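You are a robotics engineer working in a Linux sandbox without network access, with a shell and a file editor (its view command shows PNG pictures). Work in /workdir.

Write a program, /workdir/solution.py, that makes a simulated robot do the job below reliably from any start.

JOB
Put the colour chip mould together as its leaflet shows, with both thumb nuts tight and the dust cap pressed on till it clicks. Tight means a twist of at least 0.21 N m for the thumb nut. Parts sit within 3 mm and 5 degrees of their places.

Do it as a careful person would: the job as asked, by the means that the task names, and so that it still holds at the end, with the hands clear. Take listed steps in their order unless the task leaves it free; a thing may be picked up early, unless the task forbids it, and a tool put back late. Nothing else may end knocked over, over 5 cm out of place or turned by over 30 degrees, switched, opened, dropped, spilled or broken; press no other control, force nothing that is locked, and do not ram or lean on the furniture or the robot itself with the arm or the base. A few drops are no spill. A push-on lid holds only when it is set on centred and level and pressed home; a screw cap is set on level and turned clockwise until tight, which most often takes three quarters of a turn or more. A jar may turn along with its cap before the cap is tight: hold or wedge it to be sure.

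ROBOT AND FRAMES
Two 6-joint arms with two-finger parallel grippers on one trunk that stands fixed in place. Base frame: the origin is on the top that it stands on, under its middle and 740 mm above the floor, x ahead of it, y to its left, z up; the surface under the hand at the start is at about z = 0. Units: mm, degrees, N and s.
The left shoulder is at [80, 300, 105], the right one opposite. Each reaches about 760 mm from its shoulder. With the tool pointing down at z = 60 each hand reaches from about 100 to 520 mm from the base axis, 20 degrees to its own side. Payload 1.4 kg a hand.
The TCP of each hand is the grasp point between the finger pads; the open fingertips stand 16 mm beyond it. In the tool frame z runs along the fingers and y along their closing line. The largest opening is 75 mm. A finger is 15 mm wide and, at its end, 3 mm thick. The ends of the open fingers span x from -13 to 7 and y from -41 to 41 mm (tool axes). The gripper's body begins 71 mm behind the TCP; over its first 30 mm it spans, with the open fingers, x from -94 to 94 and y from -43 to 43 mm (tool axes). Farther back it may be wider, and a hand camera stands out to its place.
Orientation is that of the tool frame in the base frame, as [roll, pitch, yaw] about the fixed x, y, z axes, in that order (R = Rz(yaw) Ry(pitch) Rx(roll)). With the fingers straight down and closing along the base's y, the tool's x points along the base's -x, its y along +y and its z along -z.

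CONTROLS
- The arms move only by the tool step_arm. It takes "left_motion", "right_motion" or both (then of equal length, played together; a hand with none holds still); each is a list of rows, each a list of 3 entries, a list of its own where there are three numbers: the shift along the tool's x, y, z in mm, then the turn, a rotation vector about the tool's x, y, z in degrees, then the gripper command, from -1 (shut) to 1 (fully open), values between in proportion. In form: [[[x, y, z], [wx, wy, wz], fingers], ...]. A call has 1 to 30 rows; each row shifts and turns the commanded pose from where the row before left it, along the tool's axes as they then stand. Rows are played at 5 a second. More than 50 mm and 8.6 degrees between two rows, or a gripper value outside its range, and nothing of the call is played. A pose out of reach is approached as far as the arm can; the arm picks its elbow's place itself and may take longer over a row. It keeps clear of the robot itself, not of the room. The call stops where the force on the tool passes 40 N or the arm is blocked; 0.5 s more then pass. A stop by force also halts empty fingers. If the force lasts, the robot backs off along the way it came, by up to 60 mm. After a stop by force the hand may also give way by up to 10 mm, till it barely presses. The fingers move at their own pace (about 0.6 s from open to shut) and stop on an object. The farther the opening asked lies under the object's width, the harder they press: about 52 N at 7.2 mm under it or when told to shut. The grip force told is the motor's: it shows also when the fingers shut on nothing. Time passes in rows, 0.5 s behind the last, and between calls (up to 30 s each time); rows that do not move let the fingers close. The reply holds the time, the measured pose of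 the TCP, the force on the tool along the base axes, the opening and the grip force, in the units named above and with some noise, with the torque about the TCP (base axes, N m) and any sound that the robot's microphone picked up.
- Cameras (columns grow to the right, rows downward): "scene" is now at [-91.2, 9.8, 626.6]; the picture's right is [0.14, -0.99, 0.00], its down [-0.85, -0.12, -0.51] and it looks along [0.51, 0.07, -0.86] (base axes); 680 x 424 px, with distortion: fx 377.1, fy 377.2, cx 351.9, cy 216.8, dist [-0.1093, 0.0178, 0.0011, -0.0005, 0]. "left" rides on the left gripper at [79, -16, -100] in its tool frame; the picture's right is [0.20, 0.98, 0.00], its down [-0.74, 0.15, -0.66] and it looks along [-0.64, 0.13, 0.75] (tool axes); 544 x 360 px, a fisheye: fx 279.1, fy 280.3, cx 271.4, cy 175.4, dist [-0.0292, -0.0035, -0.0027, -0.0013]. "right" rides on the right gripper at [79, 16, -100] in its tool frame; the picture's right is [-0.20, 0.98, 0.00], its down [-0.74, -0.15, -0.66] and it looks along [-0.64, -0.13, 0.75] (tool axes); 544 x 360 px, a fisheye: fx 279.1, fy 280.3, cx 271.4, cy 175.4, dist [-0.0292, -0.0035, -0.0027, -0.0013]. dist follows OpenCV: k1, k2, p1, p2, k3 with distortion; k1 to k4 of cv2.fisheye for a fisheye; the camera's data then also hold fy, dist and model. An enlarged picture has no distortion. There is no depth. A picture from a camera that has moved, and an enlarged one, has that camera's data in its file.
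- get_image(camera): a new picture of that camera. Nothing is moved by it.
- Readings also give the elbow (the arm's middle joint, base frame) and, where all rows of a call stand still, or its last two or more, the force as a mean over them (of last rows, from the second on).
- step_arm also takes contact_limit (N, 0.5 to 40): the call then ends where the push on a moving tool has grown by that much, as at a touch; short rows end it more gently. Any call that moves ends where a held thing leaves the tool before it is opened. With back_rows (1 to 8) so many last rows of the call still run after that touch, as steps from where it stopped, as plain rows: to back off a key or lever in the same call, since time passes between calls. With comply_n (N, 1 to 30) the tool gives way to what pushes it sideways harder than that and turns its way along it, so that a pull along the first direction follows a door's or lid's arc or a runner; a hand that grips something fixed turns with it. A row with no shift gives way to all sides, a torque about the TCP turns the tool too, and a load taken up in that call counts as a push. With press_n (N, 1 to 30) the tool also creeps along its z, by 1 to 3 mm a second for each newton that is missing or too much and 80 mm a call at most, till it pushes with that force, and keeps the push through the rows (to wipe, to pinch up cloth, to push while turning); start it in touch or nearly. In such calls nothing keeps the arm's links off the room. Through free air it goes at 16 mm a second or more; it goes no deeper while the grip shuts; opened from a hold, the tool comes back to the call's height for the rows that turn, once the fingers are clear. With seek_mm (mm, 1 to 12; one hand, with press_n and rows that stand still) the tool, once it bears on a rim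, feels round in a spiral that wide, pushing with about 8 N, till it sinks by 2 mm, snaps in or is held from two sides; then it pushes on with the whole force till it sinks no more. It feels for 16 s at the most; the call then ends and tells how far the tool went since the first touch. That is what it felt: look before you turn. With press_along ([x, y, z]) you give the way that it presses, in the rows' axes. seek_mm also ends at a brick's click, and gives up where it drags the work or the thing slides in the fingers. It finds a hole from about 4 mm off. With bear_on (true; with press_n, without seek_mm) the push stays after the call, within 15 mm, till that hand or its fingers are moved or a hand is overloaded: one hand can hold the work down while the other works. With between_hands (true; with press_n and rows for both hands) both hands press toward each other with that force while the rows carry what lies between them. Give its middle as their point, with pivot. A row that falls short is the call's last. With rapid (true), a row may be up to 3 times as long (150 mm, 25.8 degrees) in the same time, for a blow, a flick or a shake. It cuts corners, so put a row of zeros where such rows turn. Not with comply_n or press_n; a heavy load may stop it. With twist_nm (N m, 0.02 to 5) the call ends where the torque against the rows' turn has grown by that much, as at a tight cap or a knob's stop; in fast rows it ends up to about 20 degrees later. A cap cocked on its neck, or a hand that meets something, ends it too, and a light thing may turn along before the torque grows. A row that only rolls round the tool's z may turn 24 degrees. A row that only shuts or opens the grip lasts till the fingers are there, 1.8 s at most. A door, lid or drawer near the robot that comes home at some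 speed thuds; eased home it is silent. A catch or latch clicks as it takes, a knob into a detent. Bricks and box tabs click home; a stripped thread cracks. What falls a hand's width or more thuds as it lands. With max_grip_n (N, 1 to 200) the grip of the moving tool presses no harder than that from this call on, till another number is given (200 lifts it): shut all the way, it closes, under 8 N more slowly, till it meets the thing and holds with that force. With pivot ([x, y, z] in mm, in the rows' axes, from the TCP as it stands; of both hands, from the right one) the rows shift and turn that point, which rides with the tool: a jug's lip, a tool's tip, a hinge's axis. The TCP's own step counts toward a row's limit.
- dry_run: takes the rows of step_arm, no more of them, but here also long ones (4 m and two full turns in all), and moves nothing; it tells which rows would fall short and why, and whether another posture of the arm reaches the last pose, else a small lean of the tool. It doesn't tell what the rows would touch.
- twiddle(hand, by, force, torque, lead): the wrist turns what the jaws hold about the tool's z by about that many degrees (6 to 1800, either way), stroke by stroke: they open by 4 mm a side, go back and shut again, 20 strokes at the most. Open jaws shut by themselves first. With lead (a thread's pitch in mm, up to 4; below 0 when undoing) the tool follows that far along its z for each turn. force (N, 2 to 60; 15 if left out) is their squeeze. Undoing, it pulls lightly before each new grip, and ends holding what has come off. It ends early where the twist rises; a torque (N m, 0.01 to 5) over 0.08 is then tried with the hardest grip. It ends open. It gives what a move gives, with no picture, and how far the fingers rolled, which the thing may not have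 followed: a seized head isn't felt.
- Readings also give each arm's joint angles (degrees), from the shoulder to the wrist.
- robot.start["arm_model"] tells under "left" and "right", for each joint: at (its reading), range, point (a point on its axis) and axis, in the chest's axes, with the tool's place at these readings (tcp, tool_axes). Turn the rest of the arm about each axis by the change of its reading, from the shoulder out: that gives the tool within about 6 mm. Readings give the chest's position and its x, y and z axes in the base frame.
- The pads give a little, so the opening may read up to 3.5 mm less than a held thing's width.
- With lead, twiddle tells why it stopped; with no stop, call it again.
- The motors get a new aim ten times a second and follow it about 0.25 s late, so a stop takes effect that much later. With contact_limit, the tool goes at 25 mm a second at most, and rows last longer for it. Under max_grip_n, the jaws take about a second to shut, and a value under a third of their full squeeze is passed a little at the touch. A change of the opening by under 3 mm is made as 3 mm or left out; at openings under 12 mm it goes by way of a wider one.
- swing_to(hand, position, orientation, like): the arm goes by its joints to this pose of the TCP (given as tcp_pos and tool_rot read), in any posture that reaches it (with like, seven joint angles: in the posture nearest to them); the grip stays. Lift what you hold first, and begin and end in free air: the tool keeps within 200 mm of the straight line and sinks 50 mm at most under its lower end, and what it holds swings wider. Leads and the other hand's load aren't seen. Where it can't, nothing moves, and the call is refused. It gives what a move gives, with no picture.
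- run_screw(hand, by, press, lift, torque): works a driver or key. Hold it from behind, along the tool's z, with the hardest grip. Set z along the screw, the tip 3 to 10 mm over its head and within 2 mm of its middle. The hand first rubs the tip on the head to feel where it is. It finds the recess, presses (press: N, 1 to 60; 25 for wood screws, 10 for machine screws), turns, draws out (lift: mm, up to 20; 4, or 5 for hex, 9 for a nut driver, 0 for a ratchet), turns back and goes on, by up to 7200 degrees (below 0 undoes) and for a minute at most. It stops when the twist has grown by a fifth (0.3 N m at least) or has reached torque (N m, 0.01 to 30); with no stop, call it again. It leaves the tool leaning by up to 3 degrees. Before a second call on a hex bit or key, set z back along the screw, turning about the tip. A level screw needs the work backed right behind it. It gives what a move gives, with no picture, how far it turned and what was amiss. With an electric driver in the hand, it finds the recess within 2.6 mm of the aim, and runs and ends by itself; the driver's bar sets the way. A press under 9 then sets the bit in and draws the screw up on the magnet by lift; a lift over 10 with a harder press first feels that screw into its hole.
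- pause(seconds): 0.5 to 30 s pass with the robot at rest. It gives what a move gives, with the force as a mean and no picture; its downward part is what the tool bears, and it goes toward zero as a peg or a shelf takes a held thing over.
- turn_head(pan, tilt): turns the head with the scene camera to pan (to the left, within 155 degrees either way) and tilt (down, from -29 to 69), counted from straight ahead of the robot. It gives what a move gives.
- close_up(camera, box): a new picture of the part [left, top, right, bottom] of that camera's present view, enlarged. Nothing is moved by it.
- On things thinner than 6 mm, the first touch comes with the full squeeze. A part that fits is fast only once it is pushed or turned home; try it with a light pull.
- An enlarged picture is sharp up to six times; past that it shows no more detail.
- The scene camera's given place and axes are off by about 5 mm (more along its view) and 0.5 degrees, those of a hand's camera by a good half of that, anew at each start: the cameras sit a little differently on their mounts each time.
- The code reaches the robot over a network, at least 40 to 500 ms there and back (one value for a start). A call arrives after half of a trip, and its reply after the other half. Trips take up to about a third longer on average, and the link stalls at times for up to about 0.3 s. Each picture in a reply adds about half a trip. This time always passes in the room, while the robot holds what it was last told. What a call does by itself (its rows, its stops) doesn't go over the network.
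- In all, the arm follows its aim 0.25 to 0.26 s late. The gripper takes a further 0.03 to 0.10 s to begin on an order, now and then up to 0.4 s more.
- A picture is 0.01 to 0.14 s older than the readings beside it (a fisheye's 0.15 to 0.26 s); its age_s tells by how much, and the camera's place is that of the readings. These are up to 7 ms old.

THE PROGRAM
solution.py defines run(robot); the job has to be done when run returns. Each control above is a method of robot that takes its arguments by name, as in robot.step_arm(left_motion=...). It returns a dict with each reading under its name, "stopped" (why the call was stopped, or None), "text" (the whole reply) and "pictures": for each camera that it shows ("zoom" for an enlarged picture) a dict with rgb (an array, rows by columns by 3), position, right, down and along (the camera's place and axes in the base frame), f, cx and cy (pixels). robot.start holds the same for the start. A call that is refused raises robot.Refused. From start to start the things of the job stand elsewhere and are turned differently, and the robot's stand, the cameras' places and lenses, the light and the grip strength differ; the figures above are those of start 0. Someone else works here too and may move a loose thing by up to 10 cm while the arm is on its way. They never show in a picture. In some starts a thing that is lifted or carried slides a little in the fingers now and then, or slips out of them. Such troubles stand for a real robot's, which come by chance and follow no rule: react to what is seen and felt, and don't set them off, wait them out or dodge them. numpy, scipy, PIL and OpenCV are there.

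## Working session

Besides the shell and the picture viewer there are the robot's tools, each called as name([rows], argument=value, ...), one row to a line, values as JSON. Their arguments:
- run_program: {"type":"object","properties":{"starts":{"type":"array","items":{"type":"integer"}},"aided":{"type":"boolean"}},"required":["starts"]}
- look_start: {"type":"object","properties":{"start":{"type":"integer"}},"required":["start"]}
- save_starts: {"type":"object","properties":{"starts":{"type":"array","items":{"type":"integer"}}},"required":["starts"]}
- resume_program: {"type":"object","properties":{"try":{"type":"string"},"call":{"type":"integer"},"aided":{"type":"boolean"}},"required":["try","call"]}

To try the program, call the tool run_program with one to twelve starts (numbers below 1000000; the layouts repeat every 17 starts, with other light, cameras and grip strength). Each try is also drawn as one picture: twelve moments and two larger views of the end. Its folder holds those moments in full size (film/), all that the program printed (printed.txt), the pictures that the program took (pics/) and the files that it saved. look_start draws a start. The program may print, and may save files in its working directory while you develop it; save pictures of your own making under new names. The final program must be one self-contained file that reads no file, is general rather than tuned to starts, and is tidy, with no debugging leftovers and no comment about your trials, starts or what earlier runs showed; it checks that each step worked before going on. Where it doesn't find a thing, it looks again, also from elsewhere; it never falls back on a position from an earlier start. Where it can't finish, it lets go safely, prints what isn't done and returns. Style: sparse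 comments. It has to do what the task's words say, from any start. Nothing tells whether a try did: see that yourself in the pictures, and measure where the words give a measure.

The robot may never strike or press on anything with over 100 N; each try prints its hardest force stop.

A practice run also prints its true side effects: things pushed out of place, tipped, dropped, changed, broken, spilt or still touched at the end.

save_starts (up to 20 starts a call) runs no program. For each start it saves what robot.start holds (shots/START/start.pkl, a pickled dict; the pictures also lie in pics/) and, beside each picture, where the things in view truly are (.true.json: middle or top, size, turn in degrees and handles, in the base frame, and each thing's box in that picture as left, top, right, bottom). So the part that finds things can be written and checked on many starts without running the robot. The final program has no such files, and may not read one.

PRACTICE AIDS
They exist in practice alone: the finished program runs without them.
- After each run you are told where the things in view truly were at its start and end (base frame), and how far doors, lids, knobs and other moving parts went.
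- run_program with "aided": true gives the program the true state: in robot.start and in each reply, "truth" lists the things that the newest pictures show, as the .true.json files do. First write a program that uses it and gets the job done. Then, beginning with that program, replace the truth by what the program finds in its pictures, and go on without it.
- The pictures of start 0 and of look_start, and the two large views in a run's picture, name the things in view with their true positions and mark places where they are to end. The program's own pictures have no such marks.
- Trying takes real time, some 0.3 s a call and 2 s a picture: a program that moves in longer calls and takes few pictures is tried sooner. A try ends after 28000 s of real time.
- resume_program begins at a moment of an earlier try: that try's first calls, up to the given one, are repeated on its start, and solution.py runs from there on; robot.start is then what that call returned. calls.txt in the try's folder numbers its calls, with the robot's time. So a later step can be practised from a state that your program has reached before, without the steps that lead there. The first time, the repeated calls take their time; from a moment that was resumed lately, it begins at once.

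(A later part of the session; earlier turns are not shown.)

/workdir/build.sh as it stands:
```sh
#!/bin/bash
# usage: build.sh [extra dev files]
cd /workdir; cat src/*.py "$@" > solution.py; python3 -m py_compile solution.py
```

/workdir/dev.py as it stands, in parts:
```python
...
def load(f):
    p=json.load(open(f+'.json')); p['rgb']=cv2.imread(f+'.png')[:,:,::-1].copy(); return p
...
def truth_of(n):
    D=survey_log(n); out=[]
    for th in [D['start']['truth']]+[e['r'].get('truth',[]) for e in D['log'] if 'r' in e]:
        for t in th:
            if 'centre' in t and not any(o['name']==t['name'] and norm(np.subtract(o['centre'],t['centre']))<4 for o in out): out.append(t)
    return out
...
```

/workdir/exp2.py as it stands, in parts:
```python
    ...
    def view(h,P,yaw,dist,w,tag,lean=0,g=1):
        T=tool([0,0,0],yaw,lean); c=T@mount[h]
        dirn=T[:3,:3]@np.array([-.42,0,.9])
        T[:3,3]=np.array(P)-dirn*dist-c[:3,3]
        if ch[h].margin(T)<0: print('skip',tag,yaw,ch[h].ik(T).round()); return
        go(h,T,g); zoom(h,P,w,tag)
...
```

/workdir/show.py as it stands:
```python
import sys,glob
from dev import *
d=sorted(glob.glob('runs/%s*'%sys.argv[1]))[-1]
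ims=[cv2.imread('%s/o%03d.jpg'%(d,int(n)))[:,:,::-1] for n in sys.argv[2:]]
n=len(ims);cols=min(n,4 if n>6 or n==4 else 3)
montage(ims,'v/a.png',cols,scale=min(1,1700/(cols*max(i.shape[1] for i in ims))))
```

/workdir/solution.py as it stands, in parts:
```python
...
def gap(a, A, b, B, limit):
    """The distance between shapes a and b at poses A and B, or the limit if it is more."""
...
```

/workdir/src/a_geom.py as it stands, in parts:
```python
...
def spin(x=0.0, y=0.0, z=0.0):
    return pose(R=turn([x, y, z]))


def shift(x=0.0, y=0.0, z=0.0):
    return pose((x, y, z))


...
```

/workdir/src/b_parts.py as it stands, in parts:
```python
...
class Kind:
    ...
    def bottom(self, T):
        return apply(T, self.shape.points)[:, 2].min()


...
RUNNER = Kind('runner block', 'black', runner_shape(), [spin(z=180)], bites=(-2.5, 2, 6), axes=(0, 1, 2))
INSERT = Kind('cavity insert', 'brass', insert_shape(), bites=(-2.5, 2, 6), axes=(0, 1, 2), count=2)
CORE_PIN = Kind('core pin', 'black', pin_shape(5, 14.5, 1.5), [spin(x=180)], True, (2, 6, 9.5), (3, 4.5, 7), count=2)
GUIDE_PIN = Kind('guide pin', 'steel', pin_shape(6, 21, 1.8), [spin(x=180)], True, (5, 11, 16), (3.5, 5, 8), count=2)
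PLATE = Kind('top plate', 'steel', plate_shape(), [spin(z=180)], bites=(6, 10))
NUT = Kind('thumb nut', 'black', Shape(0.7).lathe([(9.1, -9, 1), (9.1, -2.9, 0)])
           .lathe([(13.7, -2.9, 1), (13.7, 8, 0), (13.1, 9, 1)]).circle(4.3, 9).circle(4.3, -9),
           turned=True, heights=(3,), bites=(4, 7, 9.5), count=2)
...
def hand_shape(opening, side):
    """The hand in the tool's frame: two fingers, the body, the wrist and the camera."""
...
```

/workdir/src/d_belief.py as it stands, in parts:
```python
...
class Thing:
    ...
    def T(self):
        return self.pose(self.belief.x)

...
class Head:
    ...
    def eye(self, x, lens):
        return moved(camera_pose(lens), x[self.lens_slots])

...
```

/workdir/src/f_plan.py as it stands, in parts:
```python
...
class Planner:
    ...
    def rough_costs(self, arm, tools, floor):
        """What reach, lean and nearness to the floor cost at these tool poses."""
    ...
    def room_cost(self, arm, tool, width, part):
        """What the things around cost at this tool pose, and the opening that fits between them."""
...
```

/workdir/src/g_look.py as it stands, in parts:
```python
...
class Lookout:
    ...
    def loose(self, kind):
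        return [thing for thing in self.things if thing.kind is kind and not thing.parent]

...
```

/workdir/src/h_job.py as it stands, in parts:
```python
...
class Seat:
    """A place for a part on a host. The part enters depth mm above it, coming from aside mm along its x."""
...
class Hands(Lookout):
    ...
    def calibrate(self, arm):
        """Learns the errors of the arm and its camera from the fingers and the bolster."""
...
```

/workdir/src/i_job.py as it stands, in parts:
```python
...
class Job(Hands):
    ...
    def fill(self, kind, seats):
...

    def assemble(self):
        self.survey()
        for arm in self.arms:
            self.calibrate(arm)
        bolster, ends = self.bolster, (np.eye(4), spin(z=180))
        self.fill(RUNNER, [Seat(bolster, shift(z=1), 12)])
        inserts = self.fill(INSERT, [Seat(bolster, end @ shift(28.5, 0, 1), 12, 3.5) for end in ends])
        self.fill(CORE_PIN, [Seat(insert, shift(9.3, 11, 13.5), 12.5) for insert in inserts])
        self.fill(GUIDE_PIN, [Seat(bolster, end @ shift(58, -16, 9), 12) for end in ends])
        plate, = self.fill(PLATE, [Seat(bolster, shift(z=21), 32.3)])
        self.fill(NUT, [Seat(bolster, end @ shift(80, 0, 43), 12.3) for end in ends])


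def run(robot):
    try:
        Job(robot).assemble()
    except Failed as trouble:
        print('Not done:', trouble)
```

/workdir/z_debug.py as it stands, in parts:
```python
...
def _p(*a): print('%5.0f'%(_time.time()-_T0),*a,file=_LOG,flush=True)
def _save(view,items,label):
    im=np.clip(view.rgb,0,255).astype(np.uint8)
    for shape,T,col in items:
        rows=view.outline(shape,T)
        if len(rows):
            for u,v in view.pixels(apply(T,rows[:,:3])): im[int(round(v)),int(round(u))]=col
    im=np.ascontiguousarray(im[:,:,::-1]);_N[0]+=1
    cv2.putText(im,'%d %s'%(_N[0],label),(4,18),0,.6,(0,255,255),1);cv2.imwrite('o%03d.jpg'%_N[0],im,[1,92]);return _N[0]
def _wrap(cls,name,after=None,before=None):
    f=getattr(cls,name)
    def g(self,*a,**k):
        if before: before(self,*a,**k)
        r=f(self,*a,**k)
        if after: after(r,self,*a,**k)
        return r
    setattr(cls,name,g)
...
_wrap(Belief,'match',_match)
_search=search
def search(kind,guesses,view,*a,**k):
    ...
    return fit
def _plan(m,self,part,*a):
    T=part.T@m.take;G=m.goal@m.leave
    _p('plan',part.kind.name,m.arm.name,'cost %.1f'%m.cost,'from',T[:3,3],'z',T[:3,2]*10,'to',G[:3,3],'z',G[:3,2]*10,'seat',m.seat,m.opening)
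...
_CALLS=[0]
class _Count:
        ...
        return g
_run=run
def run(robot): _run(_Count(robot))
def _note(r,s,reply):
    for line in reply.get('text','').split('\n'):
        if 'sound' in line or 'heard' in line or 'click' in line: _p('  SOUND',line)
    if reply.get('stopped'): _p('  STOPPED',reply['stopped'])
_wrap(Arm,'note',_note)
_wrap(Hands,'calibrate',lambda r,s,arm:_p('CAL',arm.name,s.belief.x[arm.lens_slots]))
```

View /workdir/start0/pics/000_scene.png

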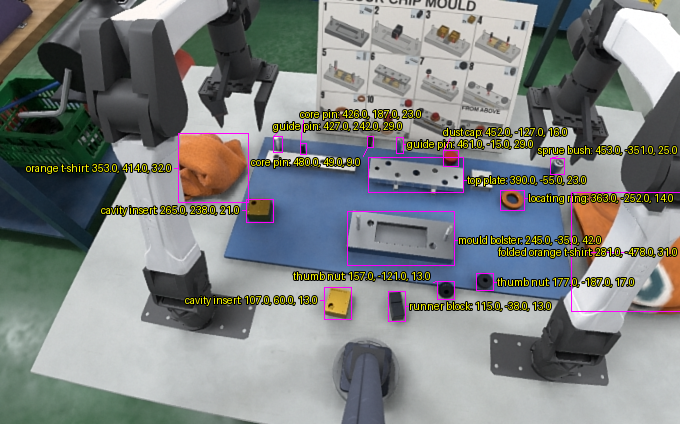

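```bash
cd /workdir && ls -t v | head -40; ls pics | head; ls runs/002_start5 runs/002_start5/pics | head -40
```

```text
w8.png
s8.png
1.txt
w16.png
s16.png
2.txt
w7.png
s7.png
w15.png
s15.png
w6.png
s6.png
w14.png
s14.png
w5.png
s5.png
w13.png
s13.png
w4.png
s4.png
w12.png
s12.png
w2.png
s2.png
w11.png
s11.png
w1.png
s1.png
w9.png
s9.png
w0.png
s0.png
w10.png
s10.png
w3.png
s3.png
a.png
b.png
r.png
c3.png
runs/002_start5:
calls.txt
film
film.png
pics
printed.txt
scene.png
solution.py

runs/002_start5/pics:
000_left.json
000_left.png
000_right.json
000_right.png
000_scene.json
000_scene.png
002_scene.json
002_scene.png
003_zoom.json
003_zoom.png
004_zoom.json
004_zoom.png
005_zoom.json
005_zoom.png
006_zoom.json
006_zoom.png
007_zoom.json
007_zoom.png
008_zoom.json
008_zoom.png
009_zoom.json
009_zoom.png
```

```bash
cd /workdir && ls -t v | tail -50; cat runs/002_start5/solution.py | head -40
```

```text
w8.png
s8.png
1.txt
w16.png
s16.png
2.txt
w7.png
s7.png
w15.png
s15.png
w6.png
s6.png
w14.png
s14.png
w5.png
s5.png
w13.png
s13.png
w4.png
s4.png
w12.png
s12.png
w2.png
s2.png
w11.png
s11.png
w1.png
s1.png
w9.png
s9.png
w0.png
s0.png
w10.png
s10.png
w3.png
s3.png
a.png
b.png
r.png
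c3.png
c2.png
c1.png
g.png
leaf.png
scenes12.png
scenes6.png
scenes0.png
import numpy as np
from PIL import Image
def run(robot):
    r = robot.turn_head(pan=-3, tilt=40)
    print(r['text'])
    print(list(r['pictures'].keys()))
    r = robot.get_image(camera='scene')
    p = r['pictures']['scene']
    Image.fromarray(p['rgb']).save('scene.png')
    def proj(P):
        d = np.array(P)-p['position']
        x,y,z = d@p['right'], d@p['down'], d@p['along']
        x/=z;y/=z;r2=x*x+y*y;k=1+p['dist'][0]*r2+p['dist'][1]*r2*r2
        return p['cx']+p['f']*x*k, p['cy']+p['f']*y*k
    a = proj([590,15+210,265]); b = proj([495,15-210,0])
    print(a,b)
    L,T,R,B = a[0]-10,a[1]-10,b[0]+30,b[1]+10
    r = robot.close_up(camera='scene', box=[int(L),int(T),int(R),int(B)])
    print(r['text'])
    z=r['pictures']['zoom']; print({k:v for k,v in z.items() if k!='rgb'}, z['rgb'].shape)
    for i in range(3):
        for j in range(2):
            box=[int(L+(R-L)*j/2-5),int(T+(B-T)*(i/3)-3),int(L+(R-L)*(j+1)/2+5),int(T+(B-T)*(i+1)/3+12)]
            r = robot.close_up(camera='scene', box=box)
            z=r['pictures']['zoom']; print(box,{k:v for k,v in z.items() if k!='rgb'}, z['rgb'].shape)
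```

View /workdir/v/leaf.png

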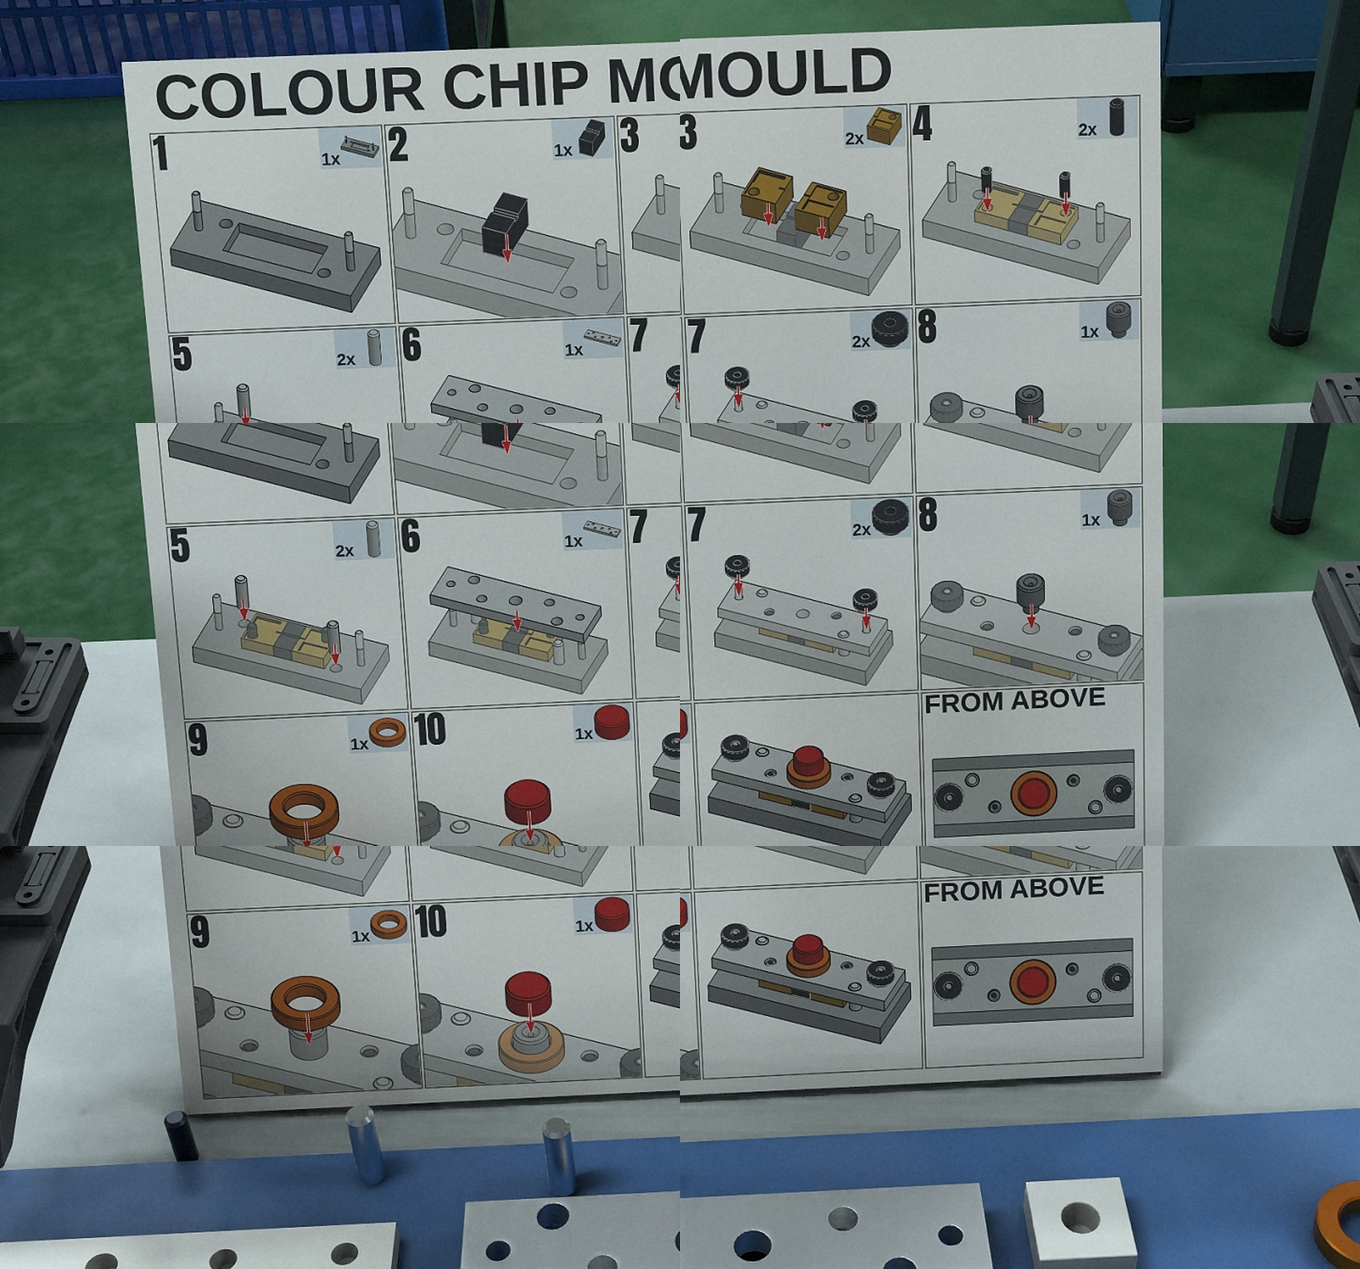

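```bash
cd /workdir && python3 - <<'E'
import re
s=open('z_debug.py').read()
a=s.index('_search=search'); b=s.index('def _plan(')
s=s[:a]+'''_polish=polish
def polish(kind,shape,hits,view,favourite=None,flips=True):
    fit=_polish(kind,shape,hits,view,favourite,flips)
    if isinstance(view.camera,Arm) and flips and (favourite is not None or fit.score>.6):
        n=_save(view,[(shape,fit.T,(0,255,0))],'polish %s %.2f'%(kind.name,fit.score))
        _p('  o%d polish %s %.2f'%(n,kind.name,fit.score),fit.T[:3,3],'axis',fit.T[:3,2]*10)
    return fit
'''+s[b:]
s=s.replace('''_run=run
def run(robot): _run(_Count(robot))
''','''_run=run
_STATE=None
class _P(_pickle.Pickler):
    def persistent_id(s,o):
        if isinstance(o,_Count): return 'robot'
        if isinstance(o,(type,Kind)):
            return next((k for k,v in globals().items() if v is o and k[0]!='_'),None)
        if isinstance(o,Shape):
            return next((k+'.shape' for k,v in globals().items() if isinstance(v,Kind) and v.shape is o),None)
def _dump(job,tag):
    job.calls=_CALLS[0]
    for c in (job.head,*job.arms):
        c.lens=dict(c.lens);c.lens['rgb']=np.zeros(c.lens['rgb'].shape,np.uint8)
    for a in job.arms: a.reply={k:v for k,v in a.reply.items() if k not in('pictures','truth')}
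    with open('state_%d.pkl'%_CALLS[0],'wb') as f: _P(f).dump(job)
    _p('STATE',tag,_CALLS[0])
def run(robot):
    robot=_Count(robot)
    if _STATE is None: return _run(robot)
    import io,zlib,base64
    class U(_pickle.Unpickler):
        def persistent_load(s,k): return robot if k=='robot' else eval(k)
    job=U(io.BytesIO(zlib.decompress(base64.b64decode(_STATE)))).load();_CALLS[0]=job.calls
    try: _resumed(job)
    except Failed as t: print('Not done:',t)
def _resumed(job): job.build()
_fill=Job.fill
def _fill2(s,kind,seats):
    done=s.__dict__.setdefault('done',{})
    if kind.name not in done:
        _dump(s,'before '+kind.name);done[kind.name]=_fill(s,kind,seats);_dump(s,'after '+kind.name)
    return done[kind.name]
Job.fill=_fill2
_TROUBLES=[0]
def _cap(s,t):
    _TROUBLES[0]+=1
    if _TROUBLES[0]>_MAXT: raise SystemExit('too many troubles')
_MAXT=4
_wrap(Job,'recover',before=_cap)
''')
open('z_debug.py','w').write(s)
open('mkstate.py','w').write('''import sys,glob,zlib,base64
f=glob.glob('runs/%s*/state_%s.pkl'%(sys.argv[1],sys.argv[2]))[-1]
open('z_state.py','w').write('\\n_STATE=%r\\n'%base64.b64encode(zlib.compress(open(f,'rb').read(),9)));print(f)
''')
s=open('src/i_job.py').read()
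a=s.index('    def assemble')
b=s.index('def run(')
s=s[:a]+'''    def assemble(self):
        self.survey()
        for arm in self.arms:
            self.calibrate(arm)
        self.build()

    def build(self):
        bolster, ends = self.bolster, (np.eye(4), spin(z=180))
        self.fill(RUNNER, [Seat(bolster, shift(z=1), 12)])
        inserts = self.fill(INSERT, [Seat(bolster, end @ shift(28.5, 0, 1), 12, 3.5) for end in ends])
        self.fill(CORE_PIN, [Seat(insert, shift(9.3, 11, 13.5), 12.5) for insert in inserts])
        self.fill(GUIDE_PIN, [Seat(bolster, end @ shift(58, -16, 9), 12) for end in ends])
        plate, = self.fill(PLATE, [Seat(bolster, shift(z=21), 32.3)])
        self.fill(NUT, [Seat(bolster, end @ shift(80, 0, 43), 12.3) for end in ends])


'''+s[b:]
open('src/i_job.py','w').write(s)
E
./build.sh z_truth.py z_debug.py && echo ok
```

```text
ok
```

run_program(starts=[5], aided=true)

```text
start 5: the program crashed; ended at 476 s after 331 calls; force stops 0; side effects: none; picture: runs/013_start5/film.png
truly, at the start (base frame, mm): mould bolster middle [245.0, 15.0, 42.0], turned -90.0 degrees; cavity insert middle [325.0, 260.0, 21.0], turned 32.0 degrees; guide pin middle [438.0, 51.0, 29.0], turned -82.0 degrees; core pin middle [457.0, 313.0, 23.0], turned 85.0 degrees; cavity insert middle [331.0, 187.0, 21.0], turned -41.0 degrees; guide pin middle [450.0, 135.0, 29.0], turned -58.0 degrees; core pin middle [471.0, 221.0, 15.0], turned 32.0 degrees; runner block middle [89.0, 58.0, 13.0], turned -96.0 degrees; top plate middle [390.0, -5.0, 23.0], turned -90.0 degrees; sprue bush middle [299.0, -175.0, 25.0], turned -95.0 degrees; locating ring middle [394.0, -260.0, 14.0], turned -96.0 degrees; dust cap middle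 [311.0, -269.0, 16.0], turned -100.0 degrees; thumb nut middle [156.0, -70.0, 10.0], turned -94.0 degrees; thumb nut middle [213.0, -179.0, 17.0], turned -178.0 degrees; orange t-shirt middle [353.0, 464.0, 32.0], its own corners (two of the hem, then the upper outer ends) [[393.0, 417.0, 2.0], [353.0, 481.0, 1.0], [372.0, 575.0, 7.0], [422.0, 495.0, 13.0]], the middle of its top edge [374.0, 584.0, 4.0], 19% lying open; folded orange t-shirt middle [281.0, -428.0, 31.0], turned -89.0 degrees
truly, at the end (base frame, mm): mould bolster middle [245.0, 15.0, 42.0], turned -90.0 degrees; cavity insert middle [245.0, -13.0, 31.0], turned -90.0 degrees; guide pin middle [229.0, -43.0, 39.0], turned -92.0 degrees; core pin middle [234.0, 53.0, 43.0], turned 26.0 degrees; cavity insert middle [245.0, 44.0, 31.0], turned 90.0 degrees; guide pin middle [261.0, 73.0, 39.0], turned -128.0 degrees; core pin middle [255.0, -21.0, 43.0], turned -69.0 degrees; runner block middle [245.0, 16.0, 31.0], turned -90.0 degrees; top plate middle [390.0, -5.0, 23.0], turned -90.0 degrees; sprue bush middle [299.0, -175.0, 25.0], turned -95.0 degrees; locating ring middle [394.0, -260.0, 14.0], turned -96.0 degrees; dust cap middle [311.0, -269.0, 16.0], turned -100.0 degrees; thumb nut middle [155.0, -70.0, 10.0], turned -94.0 degrees; thumb nut middle [213.0, -179.0, 17.0], turned -178.0 degrees; blue kit board middle [315.0, 15.0, 12.0], turned -90.0 degrees; folded orange t-shirt middle [281.0, -428.0, 31.0], turned -89.0 degrees
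too many troubles
```

```bash
cd /workdir && grep -v "  go \|  grip" runs/013_start5/log.txt | cut -c1-190 | grep -v "  o[0-9]* mould bolster score 0.[789]\|  held" | tail -130
```

```text
  188   TRUTH [('mould bolster', [245.0, 15.0, 42.0], -90.0, 0), ('cavity insert', [245.0, -13.0, 31.0], -90.0, 0), ('cavity insert', [331.0, 187.0, 21.0], -41.0, 0)]
  188 INSTALLED cavity insert [-0.9 -0.5 -0.4 -1.1 -0.9 -0.1] clock 181.3 call 115
  188 plan cavity insert left cost 37.9 from [330.2 187.7  31. ] z [  0.   0. -10.] to [300. 256.  31.] z [  0.   0. -10.] seat None [54, 54]
  188 plan cavity insert left cost 37.9 from [330.2 187.7  31. ] z [  0.   0. -10.] to [300. 256.  31.] z [  0.   0. -10.] seat None [54, 54]
  193   o37 polish cavity insert 0.90 [331.8 188.3  20.7] axis [-0.1 -0.  10. ]
  193   o38 cavity insert score 0.90 seen 279 sur 1 d [ 0.  -0.  -0.1] [-0.  -0.4 -0.1] at [331.7 188.3  20.9]
  193 plan cavity insert left cost 37.3 from [330.7 189.1  30.9] z [  0.  -0. -10.] to [300. 256.  31.] z [  0.   0. -10.] seat None [54, 54]
  197   o39 cavity insert score 0.89 seen 278 sur 0 d [0.1 0.1 0. ] [-0.1  0.2  0. ] at [331.5 188.5  21. ]
  209   o40 cavity insert score 0.87 seen 273 sur 1 d [0.4 0.1 0.1] [-0.2  0.  -0. ] at [333.4 188.3  62.8]
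  216   o41 cavity insert score 0.85 seen 273 sur 0 d [ 0.1 -0.1 -0.1] [-0. -0. -0.] at [299.1 253.6  52.1]
  230 plan cavity insert left cost 22.2 from [299.6 254.   40. ] z [ -0.1  -0.1 -10. ] to [244.9  44.9  49.6] z [ -0.   0. -10.] seat 0 [54, 54]
  230 plan cavity insert left cost 22.2 from [299.6 254.   40. ] z [ -0.1  -0.1 -10. ] to [244.9  44.9  49.6] z [ -0.   0. -10.] seat 0 [54, 54]
  239   o42 polish cavity insert 0.86 [298.  258.2  19.8] axis [ 0.1 -0.1 10. ]
  239   o43 cavity insert score 0.86 seen 284 sur 1 d [-0.1  0.5 -1.1] [ 0.3  0.3 -0. ] at [298.  258.1  19.9]
  239 plan cavity insert left cost 20.4 from [298.6 256.7  39.4] z [ -0.   0. -10.] to [244.9  44.9  49.6] z [ -0.   0. -10.] seat 0 [54, 54]
  243   o44 cavity insert score 0.83 seen 286 sur 0 d [-0.1 -0.4  0.3] [-0.  -0.  -0.3] at [298.5 257.4  21.2]
  252   o45 cavity insert score 0.85 seen 285 sur 2 d [-0.3 -1.5  0.4] [ 0.1  0.4 -0.2] at [297.1 257.4  65.3]
  260   STOPPED stopped in row 23 (left hand): the held thing left the tool; the commanded pose is now the measured one
  260 TROUBLE the left arm was stopped: stopped in row 23 (left hand): the held thing left the tool; the commanded pose is now the measured one call 156
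  268 plan cavity insert left cost 21.3 from [275.  156.   39.5] z [  0.   0. -10.] to [244.9  44.9  49.6] z [ -0.   0. -10.] seat 0 [54, 54]
  269 plan cavity insert left cost 21.3 from [275.  156.   39.5] z [  0.   0. -10.] to [244.9  44.9  49.6] z [ -0.   0. -10.] seat 0 [54, 54]
  275   o46 polish cavity insert 0.87 [277.3 156.9  21.7] axis [-0.1 -0.  10. ]
  275   o47 cavity insert score 0.87 seen 328 sur 1 d [-0.3 -0.1  0.7] [ 0.  -0.3 -0. ] at [277.3 156.9  21.7]
  275 plan cavity insert left cost 20.1 from [276.  157.1  39.6] z [  0.   0. -10.] to [245.   44.9  49.6] z [ -0.   0. -10.] seat 0 [54, 54]
  279   o48 cavity insert score 0.81 seen 285 sur 0 d [ 0.5  0.4 -0.1] [-0.  -0.   0.2] at [277.6 157.5  20.9]
  288   o49 cavity insert score 0.80 seen 284 sur 1 d [0.  0.3 0.1] [ 0.1 -0.1  0. ] at [277.9 158.   63.2]
  298   o50 cavity insert score 0.80 seen 287 sur 9 d [-0.1  0.3 -3. ] [ 0.9  0.1 -0. ] at [243.9  48.3  93.9]
  298   o51 bolster score 0.92 seen 655 sur 2 d [0.4 0.4 0. ] [-0.1  0.1 -0. ] at [245.5  15.8  30.1]
  301   o52 cavity insert score 0.89 seen 289 sur 0 d [ 0.  -0.3 -0.3] [-0.2  0.1  0. ] at [243.8  48.1  63.3]
  301   o53 bolster score 0.84 seen 367 sur 4 d [0.8 0.1 0.2] [-0.2  0.1  0.1] at [246.2  15.7  30.3]
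  310   height 14.5 off [-0.3 -0.4] F [-0.6, 0.5, -2.9]
  313   height 11.1 off [-0.6 -0. ] F [0.0, -0.6, 0.1]
  315   height 5.7 off [-0.8  0.3] F [-0.6, -0.6, -2.3]
  318   height 0.2 off [-1.2 -0.1] F [0.8, -0.3, 1.5]
  324   o54 bolster score 0.89 seen 734 sur 1 d [-0.6 -0.2 -0.1] [-0.   0.1 -0.1] at [245.3  15.6  30. ]
  324   o55 cavity insert score 0.88 seen 275 sur 1 d [ 0.3 -0.5 -0.3] [-0.4  0.2  0.4] at [245.9  43.7  30.8]
  325   TRUTH [('mould bolster', [245.0, 15.0, 42.0], -90.0, 0), ('cavity insert', [245.0, -13.0, 31.0], -90.0, 0), ('cavity insert', [245.0, 44.0, 31.0], 90.0, 0)]
  325 INSTALLED cavity insert [-0.3 -0.3 -0.1  0.2  0.4  0.4] clock 298.0 call 196
  325 STATE after cavity insert 196
  325 STATE before core pin 196
  326 plan core pin left cost 19.3 from [454.8 313.2  41.3] z [ 1.3 -0.1 -9.9] to [233.3  54.7  62.8] z [ 0.9 -1.  -9.9] seat 1 [22, 22]
  327 plan core pin left cost 19.4 from [469.9 222.8  33.3] z [ 0.7 -1.1 -9.9] to [233.3  54.7  62.8] z [ 0.9 -1.  -9.9] seat 1 [22, 22]
  327 plan core pin left cost 19.3 from [454.8 313.2  41.3] z [ 1.3 -0.1 -9.9] to [233.3  54.7  62.8] z [ 0.9 -1.  -9.9] seat 1 [22, 22]
  333   o56 polish core pin 0.85 [459.5 316.1  18.4] axis [-0.3 -0.  10. ]
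  334   o57 core pin score 0.84 seen 77 sur 5 d [-2.5 -0.3  3.9] [ 0.1 -0.9  0.1] at [459.4 316.1  18.4]
  334 plan core pin left cost 18.3 from [456.6 315.6  32.9] z [ 1.3  0.1 -9.9] to [233.6  54.6  62.8] z [ 0.9 -1.  -9.9] seat 1 [22, 22]
  339   o58 core pin score 0.94 seen 77 sur 9 d [-1.4  0.3  2.5] [ 0.2 -0.   0. ] at [457.5 316.   17.1]
  347   o59 core pin score 0.97 seen 47 sur 3 d [-1.5  0.1  1.9] [-0.4  0.6 -0. ] at [455.2 316.6  60. ]
  353   o60 core pin score 0.86 seen 48 sur 2 d [ 0.9 -0.8 -1.3] [ 0.  -0.1 -0. ] at [237.2  53.8  99.3]
  353   o61 bolster score 0.88 seen 849 sur 2 d [ 0.3 -0.6  0.7] [-0.1 -0.3 -0.1] at [246.2  14.7  30.8]
  353   o62 cavity insert score 0.87 seen 257 sur 1 d [-0.4  0.3  0.6] [-0.   0.1 -0.2] at [245.5  43.8  31.6]
  358   o63 core pin score 0.83 seen 47 sur 1 d [-0.6  0.6  0.9] [ 0.2  0.3 -0. ] at [234.2  54.8  66.1]
  358   o64 bolster score 0.88 seen 363 sur 0 d [0.2 0.1 0. ] [ 0.  -0.   0.1] at [245.8  15.4  30.1]
  358   o65 cavity insert score 0.77 seen 212 sur 3 d [-0.2  0.1  0.1] [ 0.4 -0.2 -0. ] at [245.7  43.8  31.4]
  363   height 15.1 off [0.4 0.4] F [-0.4, -0.2, 0.2]
  364   height 11.8 off [-1.  -0.8] F [1.6, 0.4, 3.3]
  366   height 6.3 off [-0.3 -0.3] F [-0.4, 0.1, 1.2]
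  369   height 0.6 off [ 0.4 -1.2] F [0.3, -1.2, 4.7]
  375   o66 bolster score 0.89 seen 578 sur 2 d [ 0.6 -0.4  0.1] [-0.1 -0.2 -0. ] at [246.3  15.   30.2]
  375   o67 cavity insert score 0.83 seen 233 sur 3 d [-0.4  0.4  0.2] [ 0.   0.  -0.2] at [245.4  44.2  31.5]
  375   o68 core pin score 0.69 seen 65 sur 6 d [ 0.6 -0.6 -3.4] [-0.8  0.7  0. ] at [235.3  52.6  41.4]
  376   TRUTH [('mould bolster', [245.0, 15.0, 42.0], -90.0, 0), ('core pin', [234.0, 53.0, 43.0], 26.0, 0), ('core pin', [471.0, 221.0, 15.0], 32.0, 0)]
  376 INSTALLED core pin [ 0.3 -1.2  0.7 -0.1  0.4 45.3] clock 343.2 call 229
  377 plan core pin left cost 19.7 from [469.5 219.4  33.3] z [ 0.9  1.  -9.9] to [255.4 -19.4  62.3] z [ 0.7 -1.1 -9.9] seat 0 [22, 22]
  377 plan core pin left cost 19.7 from [469.5 219.4  33.3] z [ 0.9  1.  -9.9] to [255.4 -19.4  62.3] z [ 0.7 -1.1 -9.9] seat 0 [22, 22]
  383   o69 polish core pin 0.81 [472.4 227.    5.9] axis [ 0.2 -0.  10. ]
  383   o70 core pin score 0.81 seen 84 sur 0 d [ 0.  0. -0.] [0.1 0.9 0. ] at [472.4 227.    5.9]
  384 plan core pin left cost 19.8 from [470.8 225.4  26.7] z [ 0.8  0.9 -9.9] to [255.7 -18.8  64.7] z [ 0.4 -1.3 -9.9] seat 0 [22, 22]
  388   o71 core pin score 0.92 seen 83 sur 9 d [-0.7 -2.5  3. ] [ 0.2 -0.4 -0.1] at [471.7 224.6   8.9]
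  394   o72 core pin score 0.94 seen 53 sur 4 d [-2.  -1.4  0.9] [-0.3 -0.3 -0. ] at [469.1 223.9  46.3]
  403   o73 core pin score 0.89 seen 52 sur 8 d [ 1.1 -1.6 -2.3] [ 0.4  0.1 -0. ] at [258.3 -22.7  93.9]
  403   o74 bolster score 0.92 seen 561 sur 3 d [-0.4 -0.4 -1.5] [0.  0.2 0. ] at [245.3  15.   28.6]
  403   o75 cavity insert score 0.85 seen 264 sur 2 d [ 0.  -0.2 -0. ] [ 0.2 -0.3  0.3] at [245.3 -12.2  30.6]
  408   o76 core pin score 0.71 seen 53 sur 5 d [-0.8  1.2  1.8] [-0.4  0.1  0. ] at [255.2 -19.7  63.3]
  408   o77 bolster score 0.88 seen 233 sur 1 d [ 0.2 -0.4 -0. ] [-0.1 -0.1 -0. ] at [245.8  15.1  30. ]
  408   o78 cavity insert score 0.86 seen 220 sur 11 d [-0.1  0.3  0.8] [ 0.5 -0.5 -0. ] at [245.1 -11.8  31.4]
  412   height 15.6 off [-0.7 -0.4] F [-1.6, 3.5, -2.0]
  413   height 10.4 off [1.3 0.5] F [0.5, 0.4, 0.0]
  415   height 4.6 off [0.9 0.7] F [0.6, -0.6, 0.2]
  418   height -2.1 off [0.9 0.5] F [-0.1, -1.0, 1.1]
  425   o79 bolster score 0.92 seen 370 sur 1 d [ 0.3 -0.2 -0.4] [-0.1 -0.   0.1] at [245.8  15.4  29.7]
  425   o80 cavity insert score 0.88 seen 178 sur 1 d [-0.  -0.   0.1] [ 0.1 -0.1 -0. ] at [245.3 -11.7  31. ]
  425   o81 core pin score 0.76 seen 66 sur 6 d [ 0.2  0.4 -2.7] [ 1.8 -1.1 -0. ] at [256.5 -20.5  41.8]
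  426   TRUTH [('mould bolster', [245.0, 15.0, 42.0], -90.0, 0), ('core pin', [234.0, 53.0, 43.0], 26.0, 0), ('core pin', [255.0, -21.0, 43.0], -69.0, 0)]
  426 INSTALLED core pin [ -0.5   0.1  -2.5   0.9   1.9 -15. ] clock 388.4 call 263
  426 STATE after core pin 263
  426 STATE before guide pin 263
  426 plan guide pin left cost 19.1 from [435.6  52.8  47.5] z [ 2.1 -1.6 -9.7] to [260.6  76.7  57.6] z [ 0.7 -2.5 -9.7] seat 1 [24, 24]
  427 plan guide pin left cost 18.8 from [448.2 136.   47.8] z [ 1.2 -0.6 -9.9] to [261.4  75.8  57.9] z [-0.  -1.3 -9.9] seat 1 [24, 24]
  427 plan guide pin left cost 18.8 from [448.2 136.   47.8] z [ 1.2 -0.6 -9.9] to [261.4  75.8  57.9] z [-0.  -1.3 -9.9] seat 1 [24, 24]
  433   o82 polish guide pin 0.71 [450.6 137.1  24.1] axis [ 0.2 -0.  10. ]
  433   o83 guide pin score 0.70 seen 100 sur 2 d [-0.4  0.2  1.8] [-0.2 -0.   0. ] at [451.9 136.7  22.8]
  433 plan guide pin left cost 18.2 from [449.9 137.5  39.9] z [ 1.2 -0.4 -9.9] to [261.5  75.7  57.9] z [-0.  -1.3 -9.9] seat 1 [24, 24]
  438   o84 guide pin score 0.75 seen 102 sur 6 d [-0.6  0.5  2.2] [ 0.1 -0.1 -0. ] at [451.1 137.3  23.4]
  444   o85 guide pin score 0.83 seen 77 sur 2 d [-0.8  0.4  1.4] [-0.2  0.8  0. ] at [449.4 138.1  63. ]
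  449   o86 guide pin score 0.87 seen 77 sur 0 d [-0.1  0.3  0.4] [-0.5 -0.1 -0. ] at [262.8  74.2 101.9]
  450   o87 bolster score 0.81 seen 618 sur 6 d [-1.6 -0.9  0.9] [-0.2  0.3 -0.2] at [244.1  14.6  30.9]
  456   o88 guide pin score 0.84 seen 77 sur 0 d [-0.   0.3  0.2] [ 0.3 -0.   0. ] at [260.6  73.8  58.3]
  456   o89 bolster score 0.83 seen 389 sur 5 d [-0.  -0.1 -0.2] [0.2 0.2 0. ] at [245.3  15.   29.9]
  460   height 14.7 off [ 0.3 -0.3] F [1.3, -0.6, 0.1]
  461   height 9.2 off [-0.3 -0.2] F [-0.6, -0.5, 0.1]
  463   height 3.1 off [-0.3 -0.1] F [1.2, -0.6, 0.7]
  466   height 0.8 off [-0.5  0.2] F [0.4, 0.2, 4.1]
  471   o90 bolster score 0.84 seen 565 sur 2 d [-0.1  0.3  0.5] [-0.   0.1 -0. ] at [245.5  15.1  30.5]
  471   o91 guide pin score 0.86 seen 94 sur 1 d [-0.2 -0.7  0.2] [-0.9 -0.1  0. ] at [261.4  72.2  39.3]
  473   TRUTH [('mould bolster', [245.0, 15.0, 42.0], -90.0, 0), ('guide pin', [438.0, 51.0, 29.0], -82.0, 0), ('guide pin', [261.0, 73.0, 39.0], -128.0, 0)]
  473 INSTALLED guide pin [  -0.5    0.3    0.4   -1.4    0.1 -165. ] clock 428.2 call 293
  473 plan guide pin left cost 20.0 from [436.1  53.4  52.5] z [ 1.6 -2.  -9.7] to [228.2 -40.6  62.5] z [ 1.3 -2.2 -9.7] seat 0 [24, 24]
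  474 plan guide pin left cost 20.0 from [436.1  53.4  52.5] z [ 1.6 -2.  -9.7] to [228.2 -40.6  62.5] z [ 1.3 -2.2 -9.7] seat 0 [24, 24]
  478   o92 polish guide pin 0.76 [438.1  53.7  24.3] axis [ 0.3 -0.2 10. ]
  478   o93 guide pin score 0.73 seen 103 sur 3 d [-0.2  0.2  1.8] [0.  0.3 0. ] at [439.6  52.4  22.8]
  479 plan guide pin left cost 19.5 from [437.8  54.7  44.6] z [ 1.6 -1.9 -9.7] to [228.2 -40.8  62.5] z [ 1.3 -2.2 -9.7] seat 0 [24, 24]
  483   o94 guide pin score 0.81 seen 103 sur 5 d [-0.9  0.9  2. ] [ 0. -0. -0.] at [438.7  53.3  23.1]
  492   o95 guide pin score 0.84 seen 75 sur 1 d [-0.1  0.2  0.7] [0.  0.6 0. ] at [438.   54.2  69. ]
  501   o96 guide pin score 0.73 seen 74 sur 4 d [ 0.9 -1.4 -1.5] [-0.3 -0.1 -0. ] at [231.2 -42.8 107.3]
  501   o97 bolster score 0.84 seen 731 sur 1 d [-0.1  0.5 -0.5] [ 0.1 -0.   0.1] at [245.6  15.1  29.6]
  506   o98 guide pin score 0.80 seen 74 sur 2 d [-0.7  1.2  1.3] [0.4 0.  0. ] at [228.8 -41.7  58.9]
  506   o99 bolster score 0.93 seen 208 sur 2 d [ 0.1 -0.1 -0.4] [ 0.  -0.2  0. ] at [245.7  14.6  29.6]
  512   height 13.9 off [-0.2 -0.6] F [0.4, -0.5, -0.4]
  514   height 6.5 off [0.2 0.8] F [0.2, -1.8, -0.1]
  517   height -0.2 off [0.7 0.6] F [-0.3, -0.6, 3.3]
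  522   o100 bolster score 0.92 seen 330 sur 1 d [-0.1 -0.4 -0.1] [-0.  -0.1 -0. ] at [245.3  14.5  29.9]
  522   o101 guide pin score 0.78 seen 98 sur 1 d [-0.6 -0.1  0.5] [ 0.3  0.4 -0. ] at [228.7 -43.4  39.5]
  523   TRUTH [('mould bolster', [245.0, 15.0, 42.0], -90.0, 0), ('guide pin', [229.0, -43.0, 39.0], -92.0, 0), ('guide pin', [261.0, 73.0, 39.0], -128.0, 0)]
  523 INSTALLED guide pin [ 0.2 -0.5  0.4 -0.3  0.4 45. ] clock 472.2 call 328
  523 STATE after guide pin 328
  523 STATE before top plate 328
  523 TROUBLE no grip brings the top plate to its place call 328
  524 TROUBLE no grip brings the top plate to its place call 329
  525 TROUBLE no grip brings the top plate to its place call 330
```

```bash
cd /workdir && grep "grip" runs/013_start5/log.txt | grep " 0 ->"; python3 - <<'E'
from dev import *
for t in truth_of(5): print({k:v for k,v in t.items() if k not in('box',)})
E
python3 show.py 013 56 58 59 69 82 84 85 91
```

```text
   78   grip right 0 -> 19.4 59.9
  136   grip left 0 -> 41.9 60.3
  203   grip left 0 -> 41.9 59.8
  247   grip left 0 -> 41.7 60.3
  261   grip left 0 -> 0.0 42.3
  283   grip left 0 -> 41.7 59.9
  343   grip left 0 -> 8.5 60.1
  392   grip left 0 -> 8.5 60.0
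  441   grip left 0 -> 10.7 60.6
  488   grip left 0 -> 10.5 59.5
{'name': 'mould bolster', 'centre': [245.0, 15.0, 42.0], 'size': [190.0, 76.0, 68.0], 'yaw': -90.0, 'tilt': 0, 'foot_top_z': [8.0, 76.0]}
{'name': 'cavity insert', 'centre': [325.0, 260.0, 21.0], 'size': [36.0, 42.0, 26.0], 'yaw': 32.0, 'tilt': 0, 'foot_top_z': [8.0, 34.0]}
{'name': 'guide pin', 'centre': [438.0, 51.0, 29.0], 'size': [12.0, 12.0, 42.0], 'yaw': -82.0, 'tilt': 0, 'foot_top_z': [8.0, 50.0]}
{'name': 'core pin', 'centre': [457.0, 313.0, 23.0], 'size': [10.0, 10.0, 29.0], 'yaw': 85.0, 'tilt': 0, 'foot_top_z': [8.0, 37.0]}
{'name': 'cavity insert', 'centre': [331.0, 187.0, 21.0], 'size': [36.0, 42.0, 26.0], 'yaw': -41.0, 'tilt': 0, 'foot_top_z': [8.0, 34.0]}
{'name': 'guide pin', 'centre': [450.0, 135.0, 29.0], 'size': [12.0, 12.0, 42.0], 'yaw': -58.0, 'tilt': 0, 'foot_top_z': [8.0, 50.0]}
{'name': 'core pin', 'centre': [471.0, 221.0, 15.0], 'size': [10.0, 10.0, 29.0], 'yaw': 32.0, 'tilt': 0, 'foot_top_z': [0.0, 29.0]}
{'name': 'runner block', 'centre': [89.0, 58.0, 13.0], 'size': [20.0, 42.0, 26.0], 'yaw': -96.0, 'tilt': 0, 'foot_top_z': [0.0, 26.0]}
{'name': 'top plate', 'centre': [390.0, -5.0, 23.0], 'size': [190.0, 52.0, 14.0], 'yaw': -90.0, 'tilt': 0, 'foot_top_z': [16.0, 30.0]}
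{'name': 'sprue bush', 'centre': [299.0, -175.0, 25.0], 'size': [24.0, 24.0, 34.0], 'yaw': -95.0, 'tilt': 0, 'foot_top_z': [8.0, 42.0]}
{'name': 'locating ring', 'centre': [394.0, -260.0, 14.0], 'size': [44.0, 44.0, 11.0], 'yaw': -96.0, 'tilt': 0, 'foot_top_z': [8.0, 19.0]}
{'name': 'dust cap', 'centre': [311.0, -269.0, 16.0], 'size': [30.0, 30.0, 16.0], 'yaw': -100.0, 'tilt': 0, 'foot_top_z': [8.0, 24.0]}
{'name': 'thumb nut', 'centre': [156.0, -70.0, 10.0], 'size': [28.0, 28.0, 18.0], 'yaw': -94.0, 'tilt': 7, 'foot_top_z': [-1.0, 21.0]}
{'name': 'thumb nut', 'centre': [213.0, -179.0, 17.0], 'size': [28.0, 28.0, 18.0], 'yaw': -178.0, 'tilt': 0, 'foot_top_z': [8.0, 26.0]}
{'name': 'orange t-shirt', 'centre': [353.0, 464.0, 32.0], 'corners': [[438.0, 384.0, 14.0], [361.0, 597.0, 6.0], [255.0, 498.0, 2.0], [298.0, 374.0, 33.0]], 'top_z': 86.0, 'own_corners': [[393.0, 417.0, 2.0], [353.0, 481.0, 1.0], [372.0, 575.0, 7.0], [422.0, 495.0, 13.0]], 'lies_open': 0.19, 'neck': [374.0, 584.0, 4.0]}
{'name': 'folded orange t-shirt', 'centre': [281.0, -428.0, 31.0], 'size': [215.0, 244.0, 21.0], 'yaw': -89.0, 'tilt': 0, 'foot_top_z': [21.0, 41.0]}
```

View /workdir/v/a.png

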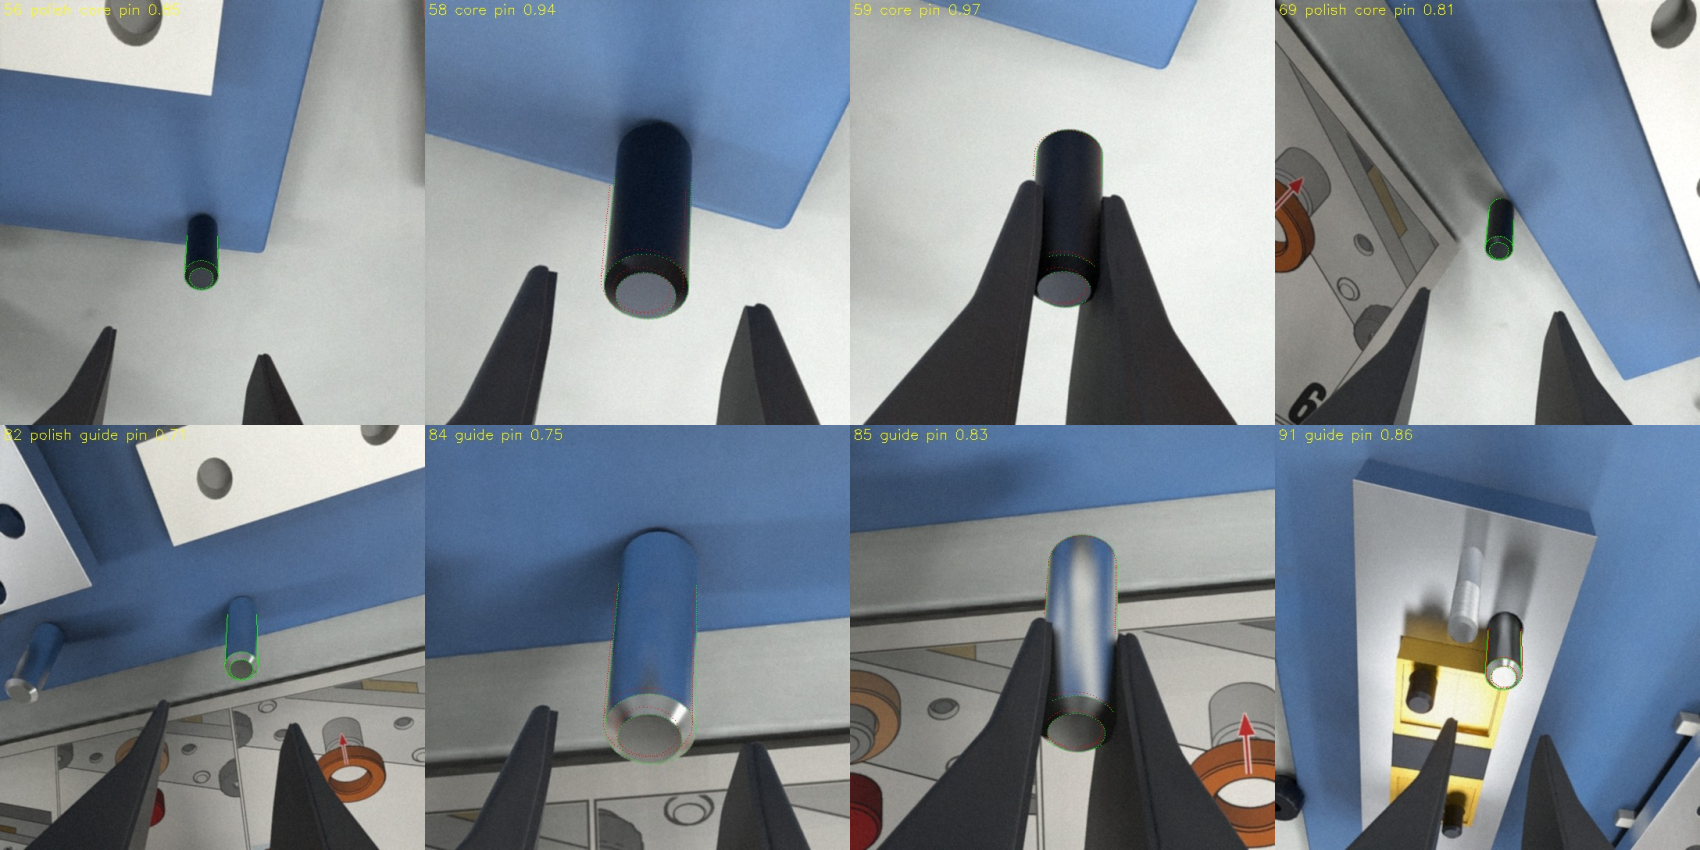

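```bash
cd /workdir && cat >> dev.py <<'E'
def loadstate(run,n):
    class U(pickle.Unpickler):
        def persistent_load(s,k): return None if k=='robot' else eval(k)
    return U(open(glob.glob('/workdir/runs/%s*/state_%s.pkl'%(run,n))[-1],'rb')).load()
E
ls -la runs/013_start5/*.pkl; python3 - <<'E'
from dev import *
J=loadstate('013',328)
P=J.loose(PLATE)[0]; print(P.T); seat=J.bolster.T@shift(z=21)
for arm in J.arms:
    print(arm.name,arm.chain.range.tolist())
    for nm,T in (('src',P.T),('seat',seat)):
        for A in PLATE.alike:
            tools=np.array([T@A@g for g in PLATE.grips])
            c=J.planner.rough_costs(arm,tools,PLATE.bottom(T))
            ok=np.flatnonzero(np.isfinite(c))
            print(nm,[(i,round(c[i],1),J.planner.room_cost(arm,tools[i],52,P)) for i in ok])
i=24
print(PLATE.grips[i]); 
for t in J.things: print(t.kind.name, round(gap(hand_shape(60,1),P.T@PLATE.grips[24],t.shape,t.T,20),1),round(gap(hand_shape(60,1),seat@PLATE.grips[24],t.shape,t.T,20),1))
E
```

```text
-rw-r--r-- 1 agent agent 2437833 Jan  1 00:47 runs/013_start5/state_196.pkl
-rw-r--r-- 1 agent agent 2437862 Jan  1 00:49 runs/013_start5/state_263.pkl
-rw-r--r-- 1 agent agent 2437888 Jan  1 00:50 runs/013_start5/state_328.pkl
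-rw-r--r-- 1 agent agent 2419747 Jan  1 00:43 runs/013_start5/state_37.pkl
-rw-r--r-- 1 agent agent 2419927 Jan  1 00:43 runs/013_start5/state_72.pkl
[[  0.   1.   0. 390.]
 [ -1.   0.   0.  -5.]
 [  0.   0.   1.  23.]
 [  0.   0.   0.   1.]]
left [[-148.0, 173.0], [-88.0, 118.0], [35.76817172215753, 175.0], [-88.0, 88.0], [2.0, 178.0], [-118.0, 118.0]]
src []
src []
seat [(np.int64(24), np.float64(4.1), (0.0, 64))]
seat [(np.int64(72), np.float64(4.1), (0.0, 64))]
right [[-148.0, 173.0], [-88.0, 118.0], [35.723595467264126, 175.0], [-88.0, 88.0], [2.0, 178.0], [-118.0, 118.0]]
src []
src []
seat [(np.int64(72), np.float64(5.0), (0.0, 64))]
seat [(np.int64(24), np.float64(5.0), (0.0, 64))]
[[-1.  0.  0. -1.]
 [ 0.  1.  0.  0.]
 [ 0.  0. -1. 10.]
 [ 0.  0.  0.  1.]]
stand 17.0 20
kit board 9.0 20
leaflet 20 20
bolster 20 15.0
cavity insert 20 8.7
guide pin 20 20
core pin 20 20
guide pin 20 20
core pin 20 16.6
runner block 20 8.7
top plate 4.0 20
sprue bush 20 20
locating ring 20 20
dust cap 20 20
thumb nut 20 20
thumb nut 20 20
cavity insert 20 8.6
```

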